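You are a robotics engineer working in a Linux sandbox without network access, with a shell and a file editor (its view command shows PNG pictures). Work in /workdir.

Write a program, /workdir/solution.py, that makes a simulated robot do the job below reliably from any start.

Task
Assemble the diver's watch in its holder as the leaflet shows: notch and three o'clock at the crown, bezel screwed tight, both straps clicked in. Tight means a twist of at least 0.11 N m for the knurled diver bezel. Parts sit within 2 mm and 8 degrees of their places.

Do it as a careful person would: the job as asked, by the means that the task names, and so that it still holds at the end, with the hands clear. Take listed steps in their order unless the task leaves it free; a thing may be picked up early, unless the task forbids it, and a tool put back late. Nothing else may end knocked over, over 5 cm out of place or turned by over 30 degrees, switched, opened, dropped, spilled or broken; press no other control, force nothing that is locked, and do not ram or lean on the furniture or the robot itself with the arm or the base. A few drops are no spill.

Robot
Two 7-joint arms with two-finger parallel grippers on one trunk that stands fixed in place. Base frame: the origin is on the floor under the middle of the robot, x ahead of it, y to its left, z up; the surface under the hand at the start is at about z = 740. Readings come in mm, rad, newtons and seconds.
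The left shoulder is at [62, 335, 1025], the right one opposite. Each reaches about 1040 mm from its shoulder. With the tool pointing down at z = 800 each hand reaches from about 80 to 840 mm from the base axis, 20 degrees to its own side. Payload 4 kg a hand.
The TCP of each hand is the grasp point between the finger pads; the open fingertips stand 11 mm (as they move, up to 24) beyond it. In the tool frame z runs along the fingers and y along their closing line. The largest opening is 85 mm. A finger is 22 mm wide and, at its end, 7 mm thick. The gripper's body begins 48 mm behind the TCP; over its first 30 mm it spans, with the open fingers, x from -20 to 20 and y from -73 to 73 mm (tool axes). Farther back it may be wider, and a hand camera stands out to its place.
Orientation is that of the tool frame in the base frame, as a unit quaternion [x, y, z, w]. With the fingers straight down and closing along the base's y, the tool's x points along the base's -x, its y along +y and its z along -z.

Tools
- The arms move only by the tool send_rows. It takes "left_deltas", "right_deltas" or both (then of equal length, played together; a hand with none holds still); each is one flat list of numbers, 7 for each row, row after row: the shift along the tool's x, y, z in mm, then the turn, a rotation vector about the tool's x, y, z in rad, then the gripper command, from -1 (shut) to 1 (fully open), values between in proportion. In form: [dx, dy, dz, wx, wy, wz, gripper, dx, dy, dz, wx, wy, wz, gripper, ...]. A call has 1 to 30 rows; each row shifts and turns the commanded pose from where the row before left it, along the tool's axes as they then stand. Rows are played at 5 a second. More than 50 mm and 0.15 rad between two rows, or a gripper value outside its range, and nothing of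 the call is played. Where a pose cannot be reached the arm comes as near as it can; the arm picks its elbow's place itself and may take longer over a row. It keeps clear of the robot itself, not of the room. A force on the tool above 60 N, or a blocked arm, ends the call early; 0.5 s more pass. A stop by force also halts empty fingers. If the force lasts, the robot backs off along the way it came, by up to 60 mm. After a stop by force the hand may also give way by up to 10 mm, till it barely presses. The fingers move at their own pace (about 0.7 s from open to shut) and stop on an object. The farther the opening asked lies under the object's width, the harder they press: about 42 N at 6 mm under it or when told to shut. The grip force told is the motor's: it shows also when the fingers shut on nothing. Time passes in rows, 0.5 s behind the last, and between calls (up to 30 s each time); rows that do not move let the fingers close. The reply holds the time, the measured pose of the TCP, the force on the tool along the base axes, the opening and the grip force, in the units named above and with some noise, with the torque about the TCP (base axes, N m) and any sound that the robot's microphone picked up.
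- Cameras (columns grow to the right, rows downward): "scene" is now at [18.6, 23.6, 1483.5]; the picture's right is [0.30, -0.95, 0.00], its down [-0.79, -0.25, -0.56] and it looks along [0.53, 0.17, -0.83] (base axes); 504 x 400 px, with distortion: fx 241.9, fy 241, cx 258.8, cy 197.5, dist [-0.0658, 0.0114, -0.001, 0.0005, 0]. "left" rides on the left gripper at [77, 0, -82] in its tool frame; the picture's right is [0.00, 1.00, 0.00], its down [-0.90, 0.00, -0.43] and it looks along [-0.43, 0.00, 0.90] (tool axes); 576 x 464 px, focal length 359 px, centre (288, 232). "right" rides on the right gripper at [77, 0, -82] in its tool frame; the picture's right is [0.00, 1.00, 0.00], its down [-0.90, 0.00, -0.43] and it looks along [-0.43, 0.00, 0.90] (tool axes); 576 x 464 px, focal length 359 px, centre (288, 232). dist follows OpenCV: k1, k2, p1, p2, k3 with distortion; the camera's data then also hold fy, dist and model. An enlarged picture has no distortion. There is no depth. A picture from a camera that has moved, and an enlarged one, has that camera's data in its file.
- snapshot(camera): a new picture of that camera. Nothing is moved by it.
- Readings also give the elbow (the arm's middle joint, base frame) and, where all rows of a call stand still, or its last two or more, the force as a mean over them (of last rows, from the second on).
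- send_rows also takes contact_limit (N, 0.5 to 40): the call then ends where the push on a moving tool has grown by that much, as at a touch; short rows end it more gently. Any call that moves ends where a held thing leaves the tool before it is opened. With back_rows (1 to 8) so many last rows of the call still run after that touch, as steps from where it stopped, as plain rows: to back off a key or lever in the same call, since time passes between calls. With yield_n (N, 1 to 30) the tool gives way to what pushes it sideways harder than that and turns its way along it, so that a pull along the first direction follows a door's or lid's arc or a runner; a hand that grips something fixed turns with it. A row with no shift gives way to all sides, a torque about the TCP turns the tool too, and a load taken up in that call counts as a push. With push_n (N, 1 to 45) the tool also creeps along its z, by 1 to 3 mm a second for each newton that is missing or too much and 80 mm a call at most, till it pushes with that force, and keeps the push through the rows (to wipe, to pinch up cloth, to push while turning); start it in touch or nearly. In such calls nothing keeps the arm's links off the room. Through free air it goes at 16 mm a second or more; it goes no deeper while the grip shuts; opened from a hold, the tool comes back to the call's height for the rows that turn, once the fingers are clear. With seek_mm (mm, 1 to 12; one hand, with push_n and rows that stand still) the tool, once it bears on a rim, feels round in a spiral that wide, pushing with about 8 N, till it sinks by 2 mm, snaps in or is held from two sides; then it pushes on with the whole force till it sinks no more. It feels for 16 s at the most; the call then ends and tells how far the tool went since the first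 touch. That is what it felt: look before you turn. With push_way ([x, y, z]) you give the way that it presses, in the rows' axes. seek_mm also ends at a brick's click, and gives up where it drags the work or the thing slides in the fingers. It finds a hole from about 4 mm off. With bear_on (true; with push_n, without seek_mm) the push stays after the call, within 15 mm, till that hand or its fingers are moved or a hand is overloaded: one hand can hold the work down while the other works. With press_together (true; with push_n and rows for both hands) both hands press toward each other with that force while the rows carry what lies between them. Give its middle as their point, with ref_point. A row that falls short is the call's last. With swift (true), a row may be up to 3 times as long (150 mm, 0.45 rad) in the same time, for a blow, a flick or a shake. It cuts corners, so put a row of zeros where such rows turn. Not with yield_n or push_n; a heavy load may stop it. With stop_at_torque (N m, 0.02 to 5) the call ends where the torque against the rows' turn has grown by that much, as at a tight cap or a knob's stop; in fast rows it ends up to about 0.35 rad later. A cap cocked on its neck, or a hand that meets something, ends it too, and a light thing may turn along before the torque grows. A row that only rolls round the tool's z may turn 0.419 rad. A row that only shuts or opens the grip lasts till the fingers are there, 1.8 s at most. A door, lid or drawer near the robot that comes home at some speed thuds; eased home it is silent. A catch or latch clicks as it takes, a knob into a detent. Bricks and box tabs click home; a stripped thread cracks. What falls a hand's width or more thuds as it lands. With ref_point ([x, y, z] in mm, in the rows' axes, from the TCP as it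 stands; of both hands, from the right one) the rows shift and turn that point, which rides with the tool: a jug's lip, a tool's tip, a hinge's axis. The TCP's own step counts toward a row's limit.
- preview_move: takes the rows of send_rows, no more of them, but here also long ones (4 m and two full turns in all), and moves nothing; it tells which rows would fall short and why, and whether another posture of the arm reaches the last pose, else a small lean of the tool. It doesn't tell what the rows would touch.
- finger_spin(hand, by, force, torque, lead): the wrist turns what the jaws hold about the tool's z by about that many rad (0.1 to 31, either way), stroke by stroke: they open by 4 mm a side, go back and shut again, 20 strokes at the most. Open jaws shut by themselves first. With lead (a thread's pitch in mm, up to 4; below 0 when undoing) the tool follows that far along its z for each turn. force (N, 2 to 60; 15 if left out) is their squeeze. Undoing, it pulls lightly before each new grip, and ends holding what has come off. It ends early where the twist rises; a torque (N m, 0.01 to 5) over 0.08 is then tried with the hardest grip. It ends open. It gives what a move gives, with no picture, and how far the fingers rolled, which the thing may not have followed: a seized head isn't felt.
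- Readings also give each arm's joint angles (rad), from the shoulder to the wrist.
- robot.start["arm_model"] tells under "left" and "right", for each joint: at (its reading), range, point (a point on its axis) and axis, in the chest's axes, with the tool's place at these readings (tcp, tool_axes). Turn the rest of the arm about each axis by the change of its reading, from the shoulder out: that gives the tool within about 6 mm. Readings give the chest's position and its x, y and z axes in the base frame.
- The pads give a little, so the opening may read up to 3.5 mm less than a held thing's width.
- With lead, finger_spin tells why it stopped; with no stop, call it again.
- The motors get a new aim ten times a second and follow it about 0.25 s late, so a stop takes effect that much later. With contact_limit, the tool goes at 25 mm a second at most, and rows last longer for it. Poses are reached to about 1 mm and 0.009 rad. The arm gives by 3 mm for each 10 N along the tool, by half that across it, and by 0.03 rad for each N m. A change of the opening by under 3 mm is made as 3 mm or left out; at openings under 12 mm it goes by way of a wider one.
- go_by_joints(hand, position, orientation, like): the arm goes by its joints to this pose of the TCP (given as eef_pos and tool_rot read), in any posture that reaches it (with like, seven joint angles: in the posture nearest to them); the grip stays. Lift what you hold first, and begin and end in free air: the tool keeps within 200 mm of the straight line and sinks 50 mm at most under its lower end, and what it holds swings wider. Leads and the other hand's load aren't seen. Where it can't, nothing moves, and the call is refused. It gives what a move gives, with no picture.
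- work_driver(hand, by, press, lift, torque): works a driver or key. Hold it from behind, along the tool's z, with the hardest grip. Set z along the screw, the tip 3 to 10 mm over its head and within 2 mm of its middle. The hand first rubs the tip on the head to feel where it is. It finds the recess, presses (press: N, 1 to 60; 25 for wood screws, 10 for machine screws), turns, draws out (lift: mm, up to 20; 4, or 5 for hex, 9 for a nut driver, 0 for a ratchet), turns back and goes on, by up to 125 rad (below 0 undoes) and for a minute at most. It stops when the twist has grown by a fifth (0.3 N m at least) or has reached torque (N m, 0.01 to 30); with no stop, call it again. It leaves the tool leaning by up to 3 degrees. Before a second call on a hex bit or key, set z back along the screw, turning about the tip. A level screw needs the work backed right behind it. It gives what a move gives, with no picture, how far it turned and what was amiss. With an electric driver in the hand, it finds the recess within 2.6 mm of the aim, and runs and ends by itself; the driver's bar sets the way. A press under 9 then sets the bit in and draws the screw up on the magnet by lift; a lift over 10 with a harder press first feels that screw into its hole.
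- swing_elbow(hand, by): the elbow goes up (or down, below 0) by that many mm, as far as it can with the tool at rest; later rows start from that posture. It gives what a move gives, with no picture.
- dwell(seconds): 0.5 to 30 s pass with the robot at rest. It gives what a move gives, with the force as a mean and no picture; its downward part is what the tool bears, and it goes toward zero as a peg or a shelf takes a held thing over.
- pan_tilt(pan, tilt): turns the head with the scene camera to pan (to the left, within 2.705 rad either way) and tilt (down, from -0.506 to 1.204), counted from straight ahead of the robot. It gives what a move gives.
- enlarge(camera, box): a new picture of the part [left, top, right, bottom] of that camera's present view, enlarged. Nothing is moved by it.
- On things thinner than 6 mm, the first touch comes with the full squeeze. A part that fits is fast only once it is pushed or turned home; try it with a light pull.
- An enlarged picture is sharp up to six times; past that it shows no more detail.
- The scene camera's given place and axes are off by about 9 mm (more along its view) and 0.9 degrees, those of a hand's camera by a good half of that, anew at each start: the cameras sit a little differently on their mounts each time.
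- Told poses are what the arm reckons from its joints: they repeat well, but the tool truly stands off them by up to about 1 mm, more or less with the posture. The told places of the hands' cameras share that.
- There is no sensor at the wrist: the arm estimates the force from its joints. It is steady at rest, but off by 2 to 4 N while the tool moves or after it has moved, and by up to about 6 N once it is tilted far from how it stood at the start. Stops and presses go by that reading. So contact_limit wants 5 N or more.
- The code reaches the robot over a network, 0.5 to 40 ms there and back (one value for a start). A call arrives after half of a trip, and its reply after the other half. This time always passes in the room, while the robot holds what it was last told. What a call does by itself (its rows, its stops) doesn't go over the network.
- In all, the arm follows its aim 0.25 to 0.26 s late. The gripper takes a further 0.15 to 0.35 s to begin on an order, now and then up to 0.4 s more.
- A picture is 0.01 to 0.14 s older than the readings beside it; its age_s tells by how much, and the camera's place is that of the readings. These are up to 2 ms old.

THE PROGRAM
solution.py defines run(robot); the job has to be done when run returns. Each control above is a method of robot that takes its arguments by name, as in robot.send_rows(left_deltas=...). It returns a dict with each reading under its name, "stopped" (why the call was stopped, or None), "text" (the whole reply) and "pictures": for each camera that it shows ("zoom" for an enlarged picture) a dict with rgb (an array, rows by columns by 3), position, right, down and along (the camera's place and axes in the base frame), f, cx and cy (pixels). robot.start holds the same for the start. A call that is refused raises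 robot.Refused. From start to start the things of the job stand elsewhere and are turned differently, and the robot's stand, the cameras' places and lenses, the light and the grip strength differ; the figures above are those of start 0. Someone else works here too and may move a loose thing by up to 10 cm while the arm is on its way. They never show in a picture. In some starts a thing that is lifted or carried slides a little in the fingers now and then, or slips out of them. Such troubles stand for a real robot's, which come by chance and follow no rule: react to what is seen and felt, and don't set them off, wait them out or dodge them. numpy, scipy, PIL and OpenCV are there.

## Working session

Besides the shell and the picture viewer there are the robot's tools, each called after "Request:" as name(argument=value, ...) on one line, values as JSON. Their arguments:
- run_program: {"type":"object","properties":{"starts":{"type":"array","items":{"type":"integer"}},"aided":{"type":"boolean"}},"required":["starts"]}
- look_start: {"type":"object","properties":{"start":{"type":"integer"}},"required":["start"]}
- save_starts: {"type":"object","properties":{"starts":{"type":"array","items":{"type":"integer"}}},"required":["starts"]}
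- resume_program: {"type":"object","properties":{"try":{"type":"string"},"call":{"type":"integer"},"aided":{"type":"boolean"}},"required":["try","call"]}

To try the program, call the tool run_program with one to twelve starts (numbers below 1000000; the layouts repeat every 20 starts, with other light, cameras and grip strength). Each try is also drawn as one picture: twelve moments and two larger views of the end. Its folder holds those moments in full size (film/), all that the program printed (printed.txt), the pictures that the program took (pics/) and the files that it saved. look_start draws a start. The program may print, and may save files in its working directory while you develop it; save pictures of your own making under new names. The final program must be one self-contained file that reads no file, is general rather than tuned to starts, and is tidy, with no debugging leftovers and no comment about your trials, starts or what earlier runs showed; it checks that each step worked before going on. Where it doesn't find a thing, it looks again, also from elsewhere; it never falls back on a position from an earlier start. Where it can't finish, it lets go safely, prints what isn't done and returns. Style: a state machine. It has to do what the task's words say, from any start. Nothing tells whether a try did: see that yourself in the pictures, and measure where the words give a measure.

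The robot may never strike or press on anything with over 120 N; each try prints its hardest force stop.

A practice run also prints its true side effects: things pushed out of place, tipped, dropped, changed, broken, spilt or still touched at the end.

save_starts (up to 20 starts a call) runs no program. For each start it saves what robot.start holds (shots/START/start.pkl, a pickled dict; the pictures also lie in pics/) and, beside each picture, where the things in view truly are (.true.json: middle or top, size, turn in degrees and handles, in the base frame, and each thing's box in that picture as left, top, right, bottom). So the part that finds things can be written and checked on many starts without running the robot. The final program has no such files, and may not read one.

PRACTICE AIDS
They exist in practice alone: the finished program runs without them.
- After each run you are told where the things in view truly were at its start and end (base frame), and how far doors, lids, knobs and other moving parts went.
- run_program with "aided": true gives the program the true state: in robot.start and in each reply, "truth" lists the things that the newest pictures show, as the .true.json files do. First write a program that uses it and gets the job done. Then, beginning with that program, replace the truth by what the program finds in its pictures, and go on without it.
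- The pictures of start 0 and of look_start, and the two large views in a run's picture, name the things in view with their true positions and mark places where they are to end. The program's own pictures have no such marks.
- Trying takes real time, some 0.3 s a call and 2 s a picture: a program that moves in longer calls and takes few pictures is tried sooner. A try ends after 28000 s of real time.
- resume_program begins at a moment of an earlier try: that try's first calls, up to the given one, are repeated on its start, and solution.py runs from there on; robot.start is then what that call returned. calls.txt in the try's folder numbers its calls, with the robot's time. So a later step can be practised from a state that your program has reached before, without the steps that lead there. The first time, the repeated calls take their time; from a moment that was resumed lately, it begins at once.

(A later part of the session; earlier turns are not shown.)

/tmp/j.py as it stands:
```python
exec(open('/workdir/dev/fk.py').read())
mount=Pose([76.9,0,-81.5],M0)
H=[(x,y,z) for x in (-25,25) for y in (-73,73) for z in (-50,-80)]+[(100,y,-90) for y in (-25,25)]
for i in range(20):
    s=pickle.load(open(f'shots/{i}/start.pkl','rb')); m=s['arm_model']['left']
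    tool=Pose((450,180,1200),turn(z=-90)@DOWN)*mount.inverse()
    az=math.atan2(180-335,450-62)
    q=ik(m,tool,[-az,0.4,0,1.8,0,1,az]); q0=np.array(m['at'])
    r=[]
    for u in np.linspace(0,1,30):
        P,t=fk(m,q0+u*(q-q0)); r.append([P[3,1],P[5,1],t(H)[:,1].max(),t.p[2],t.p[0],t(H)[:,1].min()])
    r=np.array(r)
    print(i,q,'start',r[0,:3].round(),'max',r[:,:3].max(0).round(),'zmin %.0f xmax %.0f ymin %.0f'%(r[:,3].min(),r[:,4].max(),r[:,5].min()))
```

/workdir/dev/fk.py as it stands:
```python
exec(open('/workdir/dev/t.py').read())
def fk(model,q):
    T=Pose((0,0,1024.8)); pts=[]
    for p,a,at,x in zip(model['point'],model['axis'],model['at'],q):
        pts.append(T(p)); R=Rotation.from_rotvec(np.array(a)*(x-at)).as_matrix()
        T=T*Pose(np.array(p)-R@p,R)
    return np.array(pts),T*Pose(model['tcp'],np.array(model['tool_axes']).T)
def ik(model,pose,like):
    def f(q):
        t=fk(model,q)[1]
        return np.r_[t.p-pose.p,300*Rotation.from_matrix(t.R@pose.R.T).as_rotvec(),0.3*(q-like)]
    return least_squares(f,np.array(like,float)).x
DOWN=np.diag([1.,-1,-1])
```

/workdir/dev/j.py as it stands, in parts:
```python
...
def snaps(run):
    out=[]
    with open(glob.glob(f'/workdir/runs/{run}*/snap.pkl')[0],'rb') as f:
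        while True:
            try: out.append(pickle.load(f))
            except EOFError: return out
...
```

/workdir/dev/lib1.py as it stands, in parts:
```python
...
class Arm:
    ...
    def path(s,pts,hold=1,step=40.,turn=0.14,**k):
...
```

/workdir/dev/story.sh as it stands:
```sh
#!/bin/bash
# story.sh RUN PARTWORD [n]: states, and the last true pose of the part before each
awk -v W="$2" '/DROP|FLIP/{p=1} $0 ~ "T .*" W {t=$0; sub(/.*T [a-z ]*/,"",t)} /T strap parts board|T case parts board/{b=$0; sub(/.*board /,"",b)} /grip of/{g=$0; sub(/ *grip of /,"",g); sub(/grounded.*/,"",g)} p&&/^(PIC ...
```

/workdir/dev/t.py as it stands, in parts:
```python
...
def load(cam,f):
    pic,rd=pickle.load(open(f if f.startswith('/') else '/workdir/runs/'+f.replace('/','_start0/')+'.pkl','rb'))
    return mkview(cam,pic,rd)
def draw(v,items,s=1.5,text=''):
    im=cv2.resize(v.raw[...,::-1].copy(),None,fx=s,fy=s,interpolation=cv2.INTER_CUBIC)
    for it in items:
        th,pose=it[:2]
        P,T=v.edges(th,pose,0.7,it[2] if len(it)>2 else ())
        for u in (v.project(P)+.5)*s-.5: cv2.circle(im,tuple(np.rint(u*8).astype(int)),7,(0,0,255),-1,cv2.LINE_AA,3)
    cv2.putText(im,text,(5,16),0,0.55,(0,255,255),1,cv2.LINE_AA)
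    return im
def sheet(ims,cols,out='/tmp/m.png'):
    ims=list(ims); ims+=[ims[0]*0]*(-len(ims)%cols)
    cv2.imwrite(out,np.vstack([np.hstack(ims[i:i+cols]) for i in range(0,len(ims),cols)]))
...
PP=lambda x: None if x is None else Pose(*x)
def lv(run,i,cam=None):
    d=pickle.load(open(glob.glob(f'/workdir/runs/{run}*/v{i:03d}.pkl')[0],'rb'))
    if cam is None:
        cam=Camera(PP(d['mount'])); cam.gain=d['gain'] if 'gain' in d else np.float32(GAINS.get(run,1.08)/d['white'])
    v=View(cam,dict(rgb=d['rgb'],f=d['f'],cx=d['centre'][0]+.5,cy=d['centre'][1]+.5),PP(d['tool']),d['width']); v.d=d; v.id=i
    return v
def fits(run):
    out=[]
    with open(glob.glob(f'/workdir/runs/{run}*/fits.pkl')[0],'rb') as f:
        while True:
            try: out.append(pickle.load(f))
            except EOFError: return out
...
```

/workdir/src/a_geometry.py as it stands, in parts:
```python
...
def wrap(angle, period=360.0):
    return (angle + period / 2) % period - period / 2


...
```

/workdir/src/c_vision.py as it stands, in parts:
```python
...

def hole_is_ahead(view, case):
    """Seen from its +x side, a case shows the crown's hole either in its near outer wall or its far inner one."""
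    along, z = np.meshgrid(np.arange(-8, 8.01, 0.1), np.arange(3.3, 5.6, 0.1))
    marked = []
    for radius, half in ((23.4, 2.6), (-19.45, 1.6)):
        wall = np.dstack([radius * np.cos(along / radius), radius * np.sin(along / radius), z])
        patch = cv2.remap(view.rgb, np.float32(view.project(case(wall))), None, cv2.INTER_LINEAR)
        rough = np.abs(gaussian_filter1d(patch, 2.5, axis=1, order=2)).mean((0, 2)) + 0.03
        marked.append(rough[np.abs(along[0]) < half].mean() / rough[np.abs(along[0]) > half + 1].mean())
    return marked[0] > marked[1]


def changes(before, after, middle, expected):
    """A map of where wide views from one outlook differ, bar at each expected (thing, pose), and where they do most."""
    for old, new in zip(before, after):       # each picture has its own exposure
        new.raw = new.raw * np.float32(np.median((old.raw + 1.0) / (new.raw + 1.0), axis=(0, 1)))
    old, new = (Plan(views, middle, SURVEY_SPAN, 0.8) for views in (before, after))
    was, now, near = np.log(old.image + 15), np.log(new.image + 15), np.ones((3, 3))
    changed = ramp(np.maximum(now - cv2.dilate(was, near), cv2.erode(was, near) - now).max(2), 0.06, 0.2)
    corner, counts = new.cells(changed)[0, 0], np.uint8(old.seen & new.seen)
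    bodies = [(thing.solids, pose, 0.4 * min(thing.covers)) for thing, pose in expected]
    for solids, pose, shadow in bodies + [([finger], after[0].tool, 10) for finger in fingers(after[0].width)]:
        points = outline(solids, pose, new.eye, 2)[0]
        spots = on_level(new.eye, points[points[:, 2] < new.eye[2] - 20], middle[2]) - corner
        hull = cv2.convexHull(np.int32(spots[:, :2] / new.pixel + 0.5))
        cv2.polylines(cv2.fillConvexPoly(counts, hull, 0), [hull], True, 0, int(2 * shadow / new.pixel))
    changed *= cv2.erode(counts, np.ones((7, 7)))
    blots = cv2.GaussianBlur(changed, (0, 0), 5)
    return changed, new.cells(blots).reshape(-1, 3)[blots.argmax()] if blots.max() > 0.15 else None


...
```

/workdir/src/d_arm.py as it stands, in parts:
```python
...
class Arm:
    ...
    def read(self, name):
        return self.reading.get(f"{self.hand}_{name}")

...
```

Request:
run_program(starts=[143,150,151,152,153,154], aided=true)

```text
start 143: the program ran to its end; ended at 2866 s after 1711 calls; force stops 0; side effects: none; picture: runs/068_start143/film.png
truly, at the start (base frame, mm): steel diver case middle [619.0, 285.0, 765.0], turned -96.0 degrees; notched casing ring middle [588.0, 362.0, 761.0], turned -96.0 degrees; blue dial movement middle [526.0, 294.0, 763.0], turned -96.0 degrees; stemmed diver crown middle [608.0, 32.0, 763.0], turned -101.0 degrees; orange dial ring middle [479.0, 373.0, 760.0], turned -96.0 degrees; thick diver crystal middle [437.0, 303.0, 761.0], turned -96.0 degrees; knurled diver bezel middle [592.0, -44.0, 763.0], turned -101.0 degrees; short diver strap middle [472.0, 54.0, 762.0], turned -101.0 degrees; long diver strap middle [455.0, -16.0, 761.0], turned -101.0 degrees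; strap parts board middle [506.0, 10.0, 752.0], turned -101.0 degrees; clock battery middle [407.0, -227.0, 761.0], turned -90.0 degrees; case parts board middle [535.0, 330.0, 750.0], turned -96.0 degrees; rubber shaft washer middle [407.0, -305.0, 760.0], turned -90.0 degrees; washer board middle [407.0, -315.0, 750.0], turned -90.0 degrees
truly, at the end (base frame, mm): steel diver case middle [521.0, 155.0, 770.0], turned -92.0 degrees; notched casing ring middle [520.0, 155.0, 768.0], turned -93.0 degrees; blue dial movement middle [521.0, 155.0, 769.0], turned -91.0 degrees; stemmed diver crown middle [520.0, 135.0, 768.0], turned -93.0 degrees; orange dial ring middle [521.0, 155.0, 773.0], turned -93.0 degrees; thick diver crystal middle [521.0, 156.0, 775.0], turned -92.0 degrees; knurled diver bezel middle [521.0, 155.0, 775.0], turned -131.0 degrees; short diver strap middle [590.0, 153.0, 769.0], turned -91.0 degrees; long diver strap middle [440.0, 158.0, 768.0], turned 89.0 degrees; strap parts board middle [506.0, 10.0, 752.0], turned -101.0 degrees; case parts board middle [535.0, 330.0, 750.0], turned -96.0 degrees; knurled shaft nut middle [407.0, -415.0, 762.0], turned -90.0 degrees; brass shaft washer middle [407.0, -360.0, 760.0], turned -90.0 degrees; rubber shaft washer middle [407.0, -305.0, 760.0], turned -90.0 degrees; washer board middle [407.0, -315.0, 750.0], turned -90.0 degrees; clock battery middle [407.0, -227.0, 761.0], turned -90.0 degrees
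LAY_ON, short strap: dropped on purpose
CHECK, short strap: it is not at its seat
SET_ASIDE, short strap: stopped in row 3 (left hand): the held thing left the tool; the commanded pose is now the measured one
CHECK, short strap: it is not at its seat
LAY_ON, short strap: dropped on purpose
CHECK, short strap: it is not at its seat
LAY_ON, long strap: dropped on purpose
CHECK, long strap: it is not at its seat
PICK, long strap: the fingers did not get hold of it
LAY_ON, long strap: dropped on purpose
CHECK, long strap: it is not at its seat
CLICK, long strap: it does not click in
CLICK, long strap: it does not click in
CLICK, long strap: it does not click in
CLICK, long strap: it does not click in
CLICK, long strap: it does not click in
CLICK, long strap: it does not click in
CLICK, long strap: it does not click in
CLICK, long strap: it does not click in
CLICK, long strap: it does not click in
CLICK, long strap: it does not click in
CLICK, long strap: it does not click in
Not done: long strap

start 150: the program ran to its end; ended at 1493 s after 940 calls; force stops 0; side effects: none; picture: runs/068_start150/film.png
truly, at the start (base frame, mm): steel diver case middle [679.0, 284.0, 765.0], turned -94.0 degrees; notched casing ring middle [647.0, 361.0, 761.0], turned -94.0 degrees; blue dial movement middle [586.0, 291.0, 763.0], turned -94.0 degrees; stemmed diver crown middle [692.0, 59.0, 763.0], turned -81.0 degrees; orange dial ring middle [537.0, 369.0, 760.0], turned -94.0 degrees; thick diver crystal middle [497.0, 298.0, 761.0], turned -94.0 degrees; knurled diver bezel middle [703.0, -18.0, 763.0], turned -81.0 degrees; short diver strap middle [557.0, 33.0, 762.0], turned -81.0 degrees; long diver strap middle [565.0, -39.0, 761.0],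 turned -81.0 degrees; clock battery middle [457.0, -227.0, 761.0], turned -90.0 degrees; strap parts board middle [604.0, 3.0, 752.0], turned -81.0 degrees; rubber shaft washer middle [457.0, -305.0, 760.0], turned -90.0 degrees; case parts board middle [594.0, 327.0, 750.0], turned -94.0 degrees; washer board middle [457.0, -315.0, 750.0], turned -90.0 degrees; brass shaft washer middle [457.0, -360.0, 760.0], turned -90.0 degrees; blue dial pan middle [620.0, -330.0, 760.0], turned -90.0 degrees
truly, at the end (base frame, mm): steel diver case middle [570.0, 156.0, 770.0], turned -90.0 degrees; notched casing ring middle [570.0, 156.0, 768.0], turned -90.0 degrees; blue dial movement middle [570.0, 156.0, 769.0], turned -90.0 degrees; stemmed diver crown middle [570.0, 136.0, 768.0], turned -90.0 degrees; orange dial ring middle [570.0, 156.0, 773.0], turned -91.0 degrees; thick diver crystal middle [570.0, 156.0, 775.0], turned -92.0 degrees; knurled diver bezel middle [570.0, 156.0, 775.0], turned -177.0 degrees; short diver strap middle [639.0, 156.0, 769.0], turned -90.0 degrees; long diver strap middle [488.0, 156.0, 768.0], turned -90.0 degrees; case parts board middle [594.0, 327.0, 750.0], turned -94.0 degrees; strap parts board middle [601.0, -18.0, 752.0], turned -87.0 degrees; knurled shaft nut middle [457.0, -415.0, 762.0], turned -90.0 degrees; brass shaft washer middle [457.0, -360.0, 760.0], turned -90.0 degrees; rubber shaft washer middle [457.0, -305.0, 760.0], turned -90.0 degrees; washer board middle [457.0, -315.0, 750.0], turned -90.0 degrees; clock battery middle [457.0, -227.0, 761.0], turned -90.0 degrees
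LAY_ON, short strap: dropped on purpose
CHECK, short strap: it is not at its seat
LAY_ON, short strap: dropped on purpose
CHECK, short strap: it is not at its seat
LAY_ON, long strap: dropped on purpose
CHECK, long strap: it is not at its seat
LAY_ON, long strap: dropped on purpose
CHECK, long strap: it is not at its seat
The watch is assembled.

start 151: the program ran to its end; ended at 1763 s after 1080 calls; force stops 0; side effects: none; picture: runs/068_start151/film.png
truly, at the start (base frame, mm): steel diver case middle [534.0, 264.0, 765.0], turned -88.0 degrees; notched casing ring middle [493.0, 336.0, 761.0], turned -88.0 degrees; blue dial movement middle [441.0, 260.0, 763.0], turned -88.0 degrees; stemmed diver crown middle [555.0, 79.0, 763.0], turned -87.0 degrees; orange dial ring middle [383.0, 332.0, 760.0], turned -88.0 degrees; thick diver crystal middle [351.0, 257.0, 761.0], turned -88.0 degrees; knurled diver bezel middle [559.0, 1.0, 763.0], turned -87.0 degrees; short diver strap middle [418.0, 66.0, 762.0], turned -87.0 degrees; long diver strap middle [419.0, -6.0, 761.0], turned -87.0 degrees; case parts board middle [445.0, 296.0, 750.0], turned -88.0 degrees; strap parts board middle [462.0, 33.0, 752.0], turned -87.0 degrees; clock battery middle [357.0, -227.0, 761.0], turned -90.0 degrees; rubber shaft washer middle [357.0, -305.0, 760.0], turned -90.0 degrees; washer board middle [357.0, -315.0, 750.0], turned -90.0 degrees; brass shaft washer middle [357.0, -360.0, 760.0], turned -90.0 degrees; blue dial pan middle [520.0, -330.0, 760.0], turned -90.0 degrees
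truly, at the end (base frame, mm): steel diver case middle [469.0, 155.0, 770.0], turned -91.0 degrees; notched casing ring middle [469.0, 156.0, 768.0], turned -93.0 degrees; blue dial movement middle [469.0, 156.0, 769.0], turned -92.0 degrees; stemmed diver crown middle [468.0, 135.0, 768.0], turned -90.0 degrees; orange dial ring middle [469.0, 156.0, 773.0], turned -91.0 degrees; thick diver crystal middle [469.0, 156.0, 775.0], turned -93.0 degrees; knurled diver bezel middle [469.0, 155.0, 775.0], turned -128.0 degrees; short diver strap middle [537.0, 156.0, 769.0], turned 92.0 degrees; long diver strap middle [419.0, -5.0, 761.0], turned -87.0 degrees; strap parts board middle [462.0, 33.0, 752.0], turned -87.0 degrees; case parts board middle [445.0, 296.0, 750.0], turned -88.0 degrees; knurled shaft nut middle [357.0, -415.0, 762.0], turned -90.0 degrees; brass shaft washer middle [357.0, -360.0, 760.0], turned -90.0 degrees; rubber shaft washer middle [357.0, -305.0, 760.0], turned -90.0 degrees; washer board middle [357.0, -315.0, 750.0], turned -90.0 degrees; leaflet middle [800.0, 73.0, 873.0], turned -88.0 degrees
LAY_ON, short strap: dropped on purpose
CHECK, short strap: it is not at its seat
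LAY_ON, short strap: dropped on purpose
CHECK, short strap: it is not at its seat
PICK, short strap: stopped in row 8 (left hand): the force on the tool changed by as much as was asked; the commanded pose now lies on the row's line, as far along as the tool got
PICK, short strap: stopped in row 8 (left hand): the force on the tool changed by as much as was asked; the commanded pose now lies on the row's line, as far along as the tool got
DRAG, short strap: the fingers met nothing
CLICK, short strap: it does not click in
CLICK, short strap: stopped in row 3 (left hand): the arm was blocked (hand on something outside); the commanded pose is now the measured one
CHECK, short strap: it lies askew
CHECK, short strap: it lies askew
CLICK, short strap: stopped in row 3 (left hand): the arm was blocked (hand on something outside); the commanded pose is now the measured one
CHECK, short strap: it lies askew
CLICK, short strap: stopped in row 3 (left hand): the arm was blocked (hand on something outside); the commanded pose is now the measured one
CLICK, short strap: stopped in row 3 (left hand): the arm was blocked (hand on something outside); the commanded pose is now the measured one
Not done: short strap, long strap

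start 152: the program ran to its end; ended at 1371 s after 678 calls; force stops 0; side effects: none; picture: runs/068_start152/film.png
truly, at the start (base frame, mm): steel diver case middle [548.0, 285.0, 765.0], turned -85.0 degrees; notched casing ring middle [504.0, 355.0, 761.0], turned -85.0 degrees; blue dial movement middle [456.0, 277.0, 763.0], turned -85.0 degrees; stemmed diver crown middle [548.0, -8.0, 763.0], turned -114.0 degrees; orange dial ring middle [394.0, 345.0, 760.0], turned -85.0 degrees; thick diver crystal middle [366.0, 268.0, 761.0], turned -85.0 degrees; knurled diver bezel middle [517.0, -79.0, 763.0], turned -114.0 degrees; short diver strap middle [420.0, 42.0, 762.0], turned -114.0 degrees; long diver strap middle [388.0, -23.0, 761.0], turned -114.0 degrees; strap parts board middle [444.0, -8.0, 752.0], turned -114.0 degrees; case parts board middle [457.0, 313.0, 750.0], turned -85.0 degrees; clock battery middle [307.0, -227.0, 761.0], turned -90.0 degrees; rubber shaft washer middle [307.0, -305.0, 760.0], turned -90.0 degrees; washer board middle [307.0, -315.0, 750.0], turned -90.0 degrees; blue dial pan middle [470.0, -330.0, 760.0], turned -90.0 degrees; brass shaft washer middle [307.0, -360.0, 760.0], turned -90.0 degrees
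truly, at the end (base frame, mm): steel diver case middle [419.0, 155.0, 770.0], turned -90.0 degrees; notched casing ring middle [418.0, 155.0, 768.0], turned -90.0 degrees; blue dial movement middle [418.0, 155.0, 769.0], turned -92.0 degrees; orange dial ring middle [419.0, 155.0, 773.0], turned -92.0 degrees; thick diver crystal middle [419.0, 155.0, 775.0], turned -91.0 degrees; knurled diver bezel middle [419.0, 155.0, 775.0], turned -123.0 degrees; short diver strap middle [420.0, 42.0, 762.0], turned -114.0 degrees; long diver strap middle [388.0, -23.0, 761.0], turned -114.0 degrees; strap parts board middle [444.0, -8.0, 752.0], turned -114.0 degrees; knurled shaft nut middle [307.0, -415.0, 762.0], turned -90.0 degrees; brass shaft washer middle [307.0, -360.0, 760.0], turned -90.0 degrees; rubber shaft washer middle [307.0, -305.0, 760.0], turned -90.0 degrees; washer board middle [307.0, -315.0, 750.0], turned -90.0 degrees; clock battery middle [307.0, -227.0, 761.0], turned -90.0 degrees; blue dial pan middle [470.0, -330.0, 760.0], turned -90.0 degrees; case parts board middle [457.0, 313.0, 750.0], turned -85.0 degrees
SET_DOWN, case: something is in the way of the hand
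SET_DOWN, case: stopped in row 3 (left hand): the held thing left the tool; the commanded pose is now the measured one
SET_DOWN, casing ring: stopped in row 4 (left hand): the held thing left the tool; the commanded pose is now the measured one
CHECK, casing ring: it is not at its seat
PICK, casing ring: something is in the way of the hand
DRAG, short strap: there is no room for the fingers
DRAG, short strap: there is no room for the fingers
DRAG, short strap: there is no room for the fingers
DRAG, short strap: there is no room for the fingers
DRAG, short strap: there is no room for the fingers
DRAG, short strap: there is no room for the fingers
DRAG, short strap: there is no room for the fingers
DRAG, short strap: there is no room for the fingers
DRAG, short strap: there is no room for the fingers
DRAG, short strap: there is no room for the fingers
DRAG, short strap: there is no room for the fingers
DRAG, short strap: there is no room for the fingers
DRAG, short strap: there is no room for the fingers
Not done: short strap, long strap

start 153: the program ran to its end; ended at 1454 s after 890 calls; force stops 0; side effects: none; picture: runs/068_start153/film.png
truly, at the start (base frame, mm): steel diver case middle [615.0, 305.0, 765.0], turned -105.0 degrees; notched casing ring middle [598.0, 387.0, 761.0], turned -105.0 degrees; blue dial movement middle [525.0, 330.0, 763.0], turned -105.0 degrees; stemmed diver crown middle [609.0, 28.0, 763.0], turned -110.0 degrees; orange dial ring middle [492.0, 416.0, 760.0], turned -105.0 degrees; thick diver crystal middle [439.0, 354.0, 761.0], turned -105.0 degrees; knurled diver bezel middle [582.0, -45.0, 763.0], turned -110.0 degrees; short diver strap middle [477.0, 69.0, 762.0], turned -110.0 degrees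; long diver strap middle [451.0, 2.0, 761.0], turned -110.0 degrees; clock battery middle [407.0, -177.0, 761.0], turned -90.0 degrees; strap parts board middle [505.0, 21.0, 752.0], turned -110.0 degrees; case parts board middle [540.0, 363.0, 750.0], turned -105.0 degrees; rubber shaft washer middle [407.0, -255.0, 760.0], turned -90.0 degrees; washer board middle [407.0, -265.0, 750.0], turned -90.0 degrees; brass shaft washer middle [407.0, -310.0, 760.0], turned -90.0 degrees
truly, at the end (base frame, mm): steel diver case middle [520.0, 206.0, 770.0], turned -90.0 degrees; notched casing ring middle [519.0, 206.0, 768.0], turned -90.0 degrees; blue dial movement middle [520.0, 206.0, 769.0], turned -91.0 degrees; stemmed diver crown middle [520.0, 186.0, 768.0], turned -90.0 degrees; orange dial ring middle [520.0, 206.0, 773.0], turned -91.0 degrees; thick diver crystal middle [520.0, 206.0, 775.0], turned -91.0 degrees; knurled diver bezel middle [520.0, 206.0, 775.0], turned -110.0 degrees; short diver strap middle [589.0, 206.0, 769.0], turned -90.0 degrees; long diver strap middle [438.0, 206.0, 768.0], turned -90.0 degrees; case parts board middle [540.0, 363.0, 750.0], turned -105.0 degrees; strap parts board middle [505.0, 21.0, 752.0], turned -110.0 degrees; knurled shaft nut middle [407.0, -365.0, 762.0], turned -90.0 degrees; brass shaft washer middle [407.0, -310.0, 760.0], turned -90.0 degrees; rubber shaft washer middle [407.0, -255.0, 760.0], turned -90.0 degrees; washer board middle [407.0, -265.0, 750.0], turned -90.0 degrees; leaflet middle [826.0, 262.0, 873.0], turned -92.0 degrees
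LAY_ON, short strap: dropped on purpose
CHECK, short strap: it lies askew
LAY_ON, short strap: dropped on purpose
CHECK, short strap: it is not at its seat
LAY_ON, long strap: dropped on purpose
CHECK, long strap: it is not at its seat
PICK, long strap: the fingers did not get hold of it
LAY_ON, long strap: dropped on purpose
CHECK, long strap: it is not at its seat
PICK, long strap: the fingers did not get hold of it
The watch is assembled.

start 154: the program ran to its end; ended at 981 s after 574 calls; force stops 0; side effects: none; picture: runs/068_start154/film.png
truly, at the start (base frame, mm): steel diver case middle [514.0, 252.0, 765.0], turned -87.0 degrees; notched casing ring middle [471.0, 324.0, 761.0], turned -87.0 degrees; blue dial movement middle [421.0, 247.0, 763.0], turned -87.0 degrees; stemmed diver crown middle [590.0, -23.0, 763.0], turned -116.0 degrees; orange dial ring middle [362.0, 317.0, 760.0], turned -87.0 degrees; knurled diver bezel middle [555.0, -93.0, 763.0], turned -116.0 degrees; short diver strap middle [464.0, 33.0, 762.0], turned -116.0 degrees; long diver strap middle [430.0, -31.0, 761.0], turned -116.0 degrees; strap parts board middle [486.0, -18.0, 752.0], turned -116.0 degrees; clock battery middle [357.0, -227.0, 761.0], turned -90.0 degrees; case parts board middle [424.0, 283.0, 750.0], turned -87.0 degrees; rubber shaft washer middle [357.0, -305.0, 760.0], turned -90.0 degrees; blue dial pan middle [520.0, -330.0, 760.0], turned -90.0 degrees; washer board middle [357.0, -315.0, 750.0], turned -90.0 degrees; leaflet middle [780.0, 164.0, 873.0], turned -91.0 degrees; brass shaft washer middle [357.0, -360.0, 760.0], turned -90.0 degrees
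truly, at the end (base frame, mm): steel diver case middle [470.0, 156.0, 770.0], turned 90.0 degrees; notched casing ring middle [470.0, 156.0, 768.0], turned -89.0 degrees; blue dial movement middle [470.0, 156.0, 770.0], turned -91.0 degrees; stemmed diver crown middle [460.0, 300.0, 753.0], turned -160.0 degrees; orange dial ring middle [352.0, 330.0, 760.0], turned -81.0 degrees; knurled diver bezel middle [555.0, -93.0, 763.0], turned -116.0 degrees; short diver strap middle [464.0, 33.0, 762.0], turned -116.0 degrees; long diver strap middle [430.0, -31.0, 761.0], turned -116.0 degrees; case parts board middle [417.0, 302.0, 750.0], turned -81.0 degrees; blue dial pan middle [520.0, -330.0, 760.0], turned -90.0 degrees; knurled shaft nut middle [357.0, -415.0, 762.0], turned -90.0 degrees; brass shaft washer middle [357.0, -360.0, 760.0], turned -90.0 degrees; dial rest middle [520.0, -330.0, 746.0], turned -90.0 degrees; rubber shaft washer middle [357.0, -305.0, 760.0], turned -90.0 degrees; washer board middle [357.0, -315.0, 750.0], turned -90.0 degrees; wooden clock case middle [529.0, -515.0, 751.0], turned -90.0 degrees
SET_DOWN, case: stopped in row 6 (left hand): the held thing left the tool; the commanded pose is now the measured one
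CHECK, case: the case is not seated in the holder
SET_ASIDE, case: stopped in row 6 (left hand): the held thing left the tool; the commanded pose is now the measured one
CHECK, case: the case is not seated in the holder
SLIDE_IN, crown: the stem does not go into its hole
SLIDE_IN, crown: the stem does not go into its hole
SLIDE_IN, crown: the stem does not go into its hole
SLIDE_IN, crown: the stem does not go into its hole
SLIDE_IN, crown: the stem does not go into its hole
RECOVER, crown: stopped in row 5 (left hand): the held thing left the tool; the commanded pose is now the measured one
CHECK, crown: it is not at its seat
DRAG, crown: there is no room for the fingers
DRAG, crown: there is no room for the fingers
DRAG, crown: there is no room for the fingers
DRAG, crown: there is no room for the fingers
SLIDE_IN, crown: the stem does not go into its hole
SLIDE_IN, crown: the stem does not go into its hole
Not done: crown, dial ring, crystal, bezel, short strap, long strap
```

```bash
cd /workdir; sed -n '/^FIND case/,/^NEXT case/p' runs/068_start154/log.txt | grep -v "^      \. \|land\|T [^s]\|T s[^t]\|T st[^e]" | cut -c1-150 | grep -v "fit case.*met 0.[012]" | head -60
```

```text
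FIND case  call 45 t 61 cpu 25 w 0.0/29.6 holder [470.01 154.89 764.01] yaw -90.0 tilt 0.0
    fit case [14, 15] [-96.86  43.71  -4.48] yaw 3.2 tilt 0.2 met 0.52 moved [-0.04 -0.16 -0.13] [-0.16  0.03 -0.  ]
    key case 0.56
    fit case [14, 15] [-96.86  43.73  -4.42] yaw -177.0 tilt 0.1 met 0.49 moved [-0.   -0.02  0.07] [-0.09 -0.   -0.15]
    fit case [14, 15] [-96.87  43.7   -4.71] yaw -177.0 tilt 0.0 met 0.48 moved [0.01 0.03 0.  ] [0.   0.   0.02]
PICK case  call 54 t 88 cpu 27 w 84.8/0.1 
    grip of part [513.67 251.78 759.01] yaw -86.9 tilt 0.0 side 3 tips [0. 0. 3.] w 46.3 pitch 0  grounded False
      T steel diver case [513.0, 252.0, 765.0] -87.0 0 [759.0, 771.0]
SET_DOWN case  call 62 t 101 cpu 27 w 46.4/18.4 
      T steel diver case [514.0, 252.0, 790.0] -87.0 0 [784.0, 796.0]
      ! 64 send_rows ['stopped in row 6 (left hand): the held thing left the tool; the commanded pose is now the measured one']
      T steel diver case [492.0, 199.0, 764.0] -85.0 27 [745.0, 783.0]
  TROUBLE Trouble('stopped in row 6 (left hand): the held thing left the tool; the commanded pose is now the measured one')
RECOVER case  call 64 t 104 cpu 27 w 41.2/0.0 
CHECK case  call 70 t 113 cpu 27 w 85.2/0.0 
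  TROUBLE Trouble('the case is not seated in the holder')
RECOVER case  call 77 t 120 cpu 28 w 85.2/0.0 
FIND case  call 81 t 130 cpu 28 w 85.2/0.1 holder [470.01 154.89 764.01] yaw -90.0 tilt 0.0
    stray [504.4  200.   764.01]
    survey case [(491.0, 198.0, 96), (447.0, 194.0, -84)]
    key case 0.35
    fit case [27, 28] [-41.12  20.89  -5.82] yaw 6.4 tilt 26.5 met 0.42 moved [3.15 1.05 4.28] [ 5.01 -4.82 -0.  ]
    fit case [27, 28] [-41.1   20.91  -5.76] yaw 3.3 tilt 26.5 met 0.42 moved [-0.16 -1.57 -0.81] [-6.33 -1.82 -0.  ]
    fit case [27, 28] [-41.1   20.88  -5.79] yaw 6.4 tilt 26.5 met 0.42 moved [0.66 0.43 0.56] [ 5.11 -4.91 -0.  ]
    key case 0.58
    fit case [27, 28] [-40.94  20.99  -5.64] yaw 5.6 tilt 26.8 met 0.44 moved [0.2  0.06 0.04] [-0.43 -0.16  1.04]
    fit case [27, 28] [-39.99  21.11  -7.77] yaw 6.3 tilt 25.8 met 0.31 moved [ 0.37  1.02 -1.77] [ 6.09 -4.39 -0.  ]
    key case 0.43
PICK case  call 104 t 216 cpu 147 w 85.2/0.1 
    grip of part [490.98 195.83 758.37] yaw -84.4 tilt 26.8 side -101 tips [1.05 4.99 6.27] w 42.2 pitch 0 aside grounded False
      T steel diver case [492.0, 199.0, 764.0] -85.0 27 [743.0, 784.0]
      T steel diver case [492.0, 199.0, 763.0] -84.0 26 [743.0, 783.0]
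      T steel diver case [492.0, 199.0, 763.0] -84.0 25 [743.0, 783.0]
      T steel diver case [492.0, 200.0, 763.0] -84.0 25 [744.0, 783.0]
      T steel diver case [493.0, 200.0, 763.0] -86.0 24 [745.0, 781.0]
SET_ASIDE case  call 117 t 232 cpu 147 w 42.0/16.9 
      ! 118 send_rows ['stopped in row 6 (left hand): the held thing left the tool; the commanded pose is now the measured one']
      T steel diver case [493.0, 203.0, 754.0] -71.0 4 [746.0, 762.0]
  TROUBLE Trouble('stopped in row 6 (left hand): the held thing left the tool; the commanded pose is now the measured one')
RECOVER case  call 118 t 233 cpu 147 w 44.9/0.0 
CHECK case  call 124 t 246 cpu 147 w 85.2/0.0 
  TROUBLE Trouble('the case is not seated in the holder')
RECOVER case  call 131 t 253 cpu 148 w 85.2/0.1 
FIND case  call 135 t 263 cpu 148 w 85.2/0.0 holder [470.01 154.89 764.01] yaw -90.0 tilt 0.0
    stray [485.2  200.8  764.01]
    survey case [(491.0, 202.0, -72)]
    fit case [40, 41] [-48.37  23.43 -15.09] yaw 3.2 tilt 3.8 met 0.56 moved [-0.08  0.02  0.69] [-0.02  3.77 -0.  ]
    fit case [40, 41] [-48.37  23.43 -15.08] yaw 3.4 tilt 3.8 met 0.56 moved [ 0.36 -0.24  0.63] [-6.  -6.6 -0. ]
    fit case [40, 41] [-48.37  23.43 -15.08] yaw 3.0 tilt 3.8 met 0.56 moved [0.26 0.32 1.34] [ 5.97 -6.59 -0.  ]
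    fit case [40, 41] [-48.38  23.44 -15.08] yaw 2.8 tilt 3.8 met 0.56 moved [-0.03  0.97  1.47] [11.92  3.79 -0.  ]
    key case 0.47
    fit case [40, 41] [-48.38  23.42 -15.1 ] yaw 18.2 tilt 3.7 met 0.51 moved [-0.01 -0.02 -0.02] [-0.08 -0.03 -0.2 ]
    fit case [40, 41] [-48.83  23.35 -18.11] yaw 3.2 tilt 5.8 met 0.47 moved [-0.06  0.47 -0.75] [ 0.19  5.79 -0.  ]
    fit case [40, 41] [-48.87  23.31 -18.15] yaw 2.9 tilt 6.2 met 0.47 moved [ 0.05  0.69 -0.22] [ 6.08 -4.21 -0.  ]
    fit case [40, 41] [-48.86  23.33 -18.18] yaw 2.6 tilt 5.9 met 0.47 moved [-2.01  1.88  0.07] [12.    5.92 -0.  ]
    fit case [40, 41] [-49.32  20.25 -21.28] yaw 0.1 tilt 20.7 met 0.34 moved [-1.16  0.68  1.41] [4.93 8.37 0.  ]
    key case 0.47
    fit case [40, 41] [-48.88  23.28 -18.22] yaw -162.1 tilt 5.8 met 0.33 moved [ 0.01  0.03 -0.07] [-0.18  0.43  0.03]
    fit case [40, 41] [-48.21  23.45 -15.05] yaw 19.0 tilt 0.0 met 0.37 moved [ 0.17 -0.01 -0.  ] [0.   0.   0.84]
PICK case  call 158 t 347 cpu 268 w 85.2/0.1 
```

```bash
cd /workdir; grep -n "survey\|^FIND short" runs/068_start152/log.txt | head -14 | cut -c1-170; sed -n '/^FIND short/,$p' runs/068_start152/log.txt | grep -v "^      \. \|land" | cut -c1-150 | head -14; grep "T stemmed" runs/068_start152/log.txt | tail -2
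```

```text
14:    survey holder [(426.0, 154.0, -92)]
37:    survey bezel [(517.0, -80.0, 0)]
38:    survey dial ring [(395.0, 344.0, 0)]
39:    survey casing ring [(504.0, 355.0, 0)]
40:    survey case [(548.0, 285.0, 96)]
41:    survey long strap [(431.0, 39.0, 68)]
42:    survey short strap [(420.0, 44.0, -112), (400.0, -26.0, 68)]
43:    survey movement [(456.0, 277.0, 0), (424.0, -35.0, 0)]
44:    survey crown [(548.0, -9.0, -112), (509.0, 158.0, -15), (312.0, 152.0, 75)]
45:    survey crystal [(367.0, 268.0, 0), (557.0, -66.0, 0), (424.0, -38.0, 0)]
123:    survey casing ring [(440.0, 214.0, 0), (428.0, 186.0, 0), (460.0, 193.0, 0)]
757:FIND short strap  call 561 t 878 cpu 162 w 85.2/0.1 
766:FIND short strap  call 571 t 893 cpu 163 w 85.2/0.0 
779:FIND short strap  call 580 t 933 cpu 210 w 85.2/0.0 
FIND short strap  call 561 t 878 cpu 162 w 85.2/0.1 
    fit short strap [73, 74] [112.98  -0.75  -5.67] yaw -23.7 tilt 1.3 met 0.55 moved [-0.27  0.21  0.69] [ 0.08 -1.3   1.24]
    fit short strap [73, 74] [112.92  -0.64  -5.33] yaw -23.8 tilt 0.0 met 0.52 moved [-0.1   0.07 -0.  ] [ 0.   -0.   -0.03]
PICK short strap  call 567 t 885 cpu 163 w 85.2/0.1 
    grip of none, part [419.66  41.96 759.21] yaw -113.8 tilt 0.0
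SHOVE short strap  call 567 t 885 cpu 163 w 85.2/0.1 
DRAG short strap  call 567 t 885 cpu 163 w 85.2/0.1 
  TROUBLE Trouble('there is no room for the fingers')
RECOVER short strap  call 567 t 885 cpu 163 w 85.2/0.1 
FIND short strap  call 571 t 893 cpu 163 w 85.2/0.0 
    fit short strap [75, 76] [112.87  -0.08  -4.33] yaw -23.7 tilt 0.7 met 0.57 moved [-0.27  0.49  0.67] [ 0.53 -0.41  0.1 ]
    fit short strap [75, 76] [112.87  -0.08  -4.33] yaw -23.7 tilt 0.7 met 0.57 moved [-0.27  0.49  0.67] [ 0.53 -0.42  0.1 ]
    fit short strap [75, 76] [112.88  -0.04  -4.32] yaw -23.7 tilt 0.7 met 0.57 moved [-0.2   0.14  1.16] [-7.45 -0.38  0.12]
    fit short strap [75, 76] [112.88  -0.06  -4.35] yaw -23.7 tilt 0.7 met 0.57 moved [-0.55  1.29  0.88] [-7.47 -0.41  0.12]
      T stemmed diver crown [421.0, 135.0, 768.0] -90.0 9 [763.0, 774.0]
      T stemmed diver crown [419.0, 135.0, 768.0] -91.0 9 [763.0, 774.0]
```

```bash
cd /workdir; sed -n '/^PICK case  call 158/,/^NEXT case/p' runs/068_start154/log.txt | grep -v "^      \. \|land\|T [^s]\|T s[^t]\|T st[^e]" | cut -c1-130 | head -16; cat > /tmp/s.py <<'E'
exec(open('/workdir/dev/j.py').read())
sheet([cv2.resize(draw(lv('068_start154',i),[],1,str(i)),(400,322)) for i in (29,42,44,45)],4)
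E
python3 /tmp/s.py
```

```text
PICK case  call 158 t 347 cpu 268 w 85.2/0.1 
    grip of part [493.44 203.11 749.01] yaw 109.1 tilt 0.0 side 94 tips [0.  0.  7.6] w 42.2 pitch 0  grounded False
      T steel diver case [494.0, 203.0, 754.0] -71.0 4 [746.0, 762.0]
SET_DOWN case  call 170 t 366 cpu 268 w 42.4/17.9 
      T steel diver case [494.0, 202.0, 789.0] -71.0 4 [781.0, 797.0]
      T steel diver case [489.0, 193.0, 789.0] -111.0 4 [781.0, 797.0]
      T steel diver case [485.0, 184.0, 789.0] -151.0 4 [781.0, 797.0]
      T steel diver case [480.0, 174.0, 789.0] 170.0 4 [781.0, 797.0]
      T steel diver case [475.0, 165.0, 789.0] 130.0 4 [781.0, 797.0]
      T steel diver case [471.0, 156.0, 789.0] 90.0 4 [781.0, 797.0]
    fit case [43] [ 0.1   1.25 20.2 ] yaw -0.0 tilt 4.6 met 0.53 moved [-0.26 -0.21  0.03] [-0.17  4.62  0.26]
    fit case [43] [-0.01  1.27 20.03] yaw -0.0 tilt 4.5 met 0.53 moved [-0.37 -0.21  0.19] [-0.23  4.52  0.27]
      T steel diver case [471.0, 155.0, 777.0] 90.0 0 [771.0, 782.0]
      T steel diver case [471.0, 155.0, 770.0] 90.0 0 [764.0, 776.0]
      T steel diver case [470.0, 156.0, 770.0] 90.0 0 [764.0, 776.0]
      T steel diver case [470.0, 155.0, 770.0] 90.0 0 [764.0, 775.0]
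```

View /tmp/m.png

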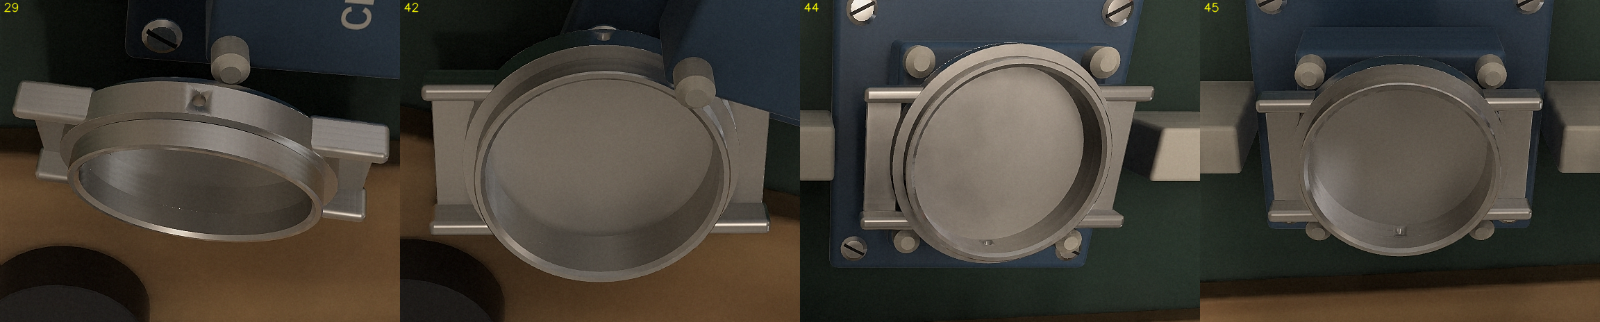

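```bash
cd /workdir; cat > /tmp/h.py <<'E'
exec(open('/workdir/dev/j.py').read())
import os,inspect
src=open('/workdir/src/c_vision.py').read(); s=src[src.index('def hole_is_ahead'):src.index('def changes')].replace('return marked[0] > marked[1]','return marked').replace('hole_is_ahead','marks'); exec(s)
R=[]
for r in sorted(glob.glob('/workdir/runs/06[3678]_*')):
    run=os.path.basename(r); S=snaps(run); d=[s for s in S if s['step']==1]
    if not d: continue
    V=[v for v in (lv(run,int(f[-7:-4])) for f in sorted(glob.glob(r+'/v*.pkl'))[15:48 if '154' in run or '152' in run else 22]) if v.d['state']=='CHECK' and v.d['step']==0][-2:]
    if len(V)<2: continue
    m=[marks(v,PP(d[0]['case'])) for v in V]; R.append([m[0][0]/m[0][1],m[1][0]/m[1][1]])
    if '154' in run: print(run,np.round(m,2)); R.pop()
print(np.round(np.sort(R,0)[[0,1,2,len(R)//2,-1]].T,2),len(R))
v=lv('068_start154',42); h=PP(v.d['holder'])
import pickle
F=[]
with open('/workdir/runs/068_start154/fits.pkl','rb') as f:
    while True:
        try: F.append(pickle.load(f))
        except EOFError: break
for x in F:
    if x[1]==[40,41] and x[3]>.36 and abs(wrap(PP(x[2]).yaw+71))<3: print(round(x[3],2),np.round(marks(v,PP(x[2])),2))
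E
python3 /tmp/h.py; dev/story.sh 068_start151 "short diver" 16;  dev/story.sh 068_start143 "long diver" 60 | tail -22 | head -12
```

```text
068_start154 [[2.8  8.74]
 [1.15 7.11]]
[[ 0.55  0.69  0.72  2.18  7.73]
 [ 4.93  6.26  6.35 10.27 16.39]] 34
0.51 [4.34 1.06]
0.37 [1.07 1.06]
  DROP at row 3 of 7
  TROUBLE Trouble('dropped on purpose')
  TROUBLE Trouble('it is not at its seat')
PICK c440 true [486.0, 108.0, 751.0] 113.0 179 [748.0, 755.0]
       part [486.97 108.3  751.52] yaw -67.2 tilt 2.2 side 23 tips [-23.6   -9.95  -2.6 ] w 23.4 pitch 0  
  DROP at row 0 of 4
  TROUBLE Trouble('dropped on purpose')
  TROUBLE Trouble('it is not at its seat')
PICK c486 true [490.0, 116.0, 751.0] 101.0 174 [746.0, 755.0]
       part [490.7  116.07 750.03] yaw -78.8 tilt 5.8 side 11 tips [39.09  8.18 -1.12] w 21.9 pitch 0 aside 
  TROUBLE Trouble("stopped in row 8 (left hand): the force on the tool changed by as much 
PICK c499 true [490.0, 116.0, 751.0] 101.0 174 [746.0, 755.0]
       part [490.87 116.17 750.27] yaw -78.7 tilt 6.3 side 11 tips [23.39  5.08 -1.36] w 20.5 pitch 0 aside 
  TROUBLE Trouble("stopped in row 8 (left hand): the force on the tool changed by as much 
PICK c512 true [490.0, 116.0, 751.0] 101.0 174 [746.0, 755.0]
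       none, part [490.89 116.19 750.26] yaw -78.8 tilt 5.9
       part [440.51 155.58 766.11] yaw -90.4 tilt 0.0 side -0 tips [38.25 -0.28 -2.  ] w 23.4 pitch 0  
CLICK c1042 true [441.0, 154.0, 768.0] 90.0 180 [766.0, 770.0]
  TROUBLE Trouble('it does not click in')
PICK c1077 true [440.0, 155.0, 768.0] 89.0 180 [766.0, 770.0]
       part [439.94 155.   766.11] yaw -90.8 tilt 0.0 side -1 tips [38.25 -0.56 -2.  ] w 23.4 pitch 0  
CLICK c1107 true [441.0, 154.0, 768.0] 90.0 180 [766.0, 770.0]
  TROUBLE Trouble('it does not click in')
PICK c1145 true [441.0, 154.0, 768.0] 91.0 180 [766.0, 770.0]
       part [441.02 153.5  766.11] yaw -89.5 tilt 0.0 side 1 tips [38.25  0.36 -2.  ] w 23.4 pitch 0  
CENTRE c1219 true [441.0, 154.0, 768.0] 91.0 180 [766.0, 770.0]
CLICK c1235 true [441.0, 156.0, 768.0] 89.0 180 [766.0, 770.0]
  TROUBLE Trouble('it does not click in')
```

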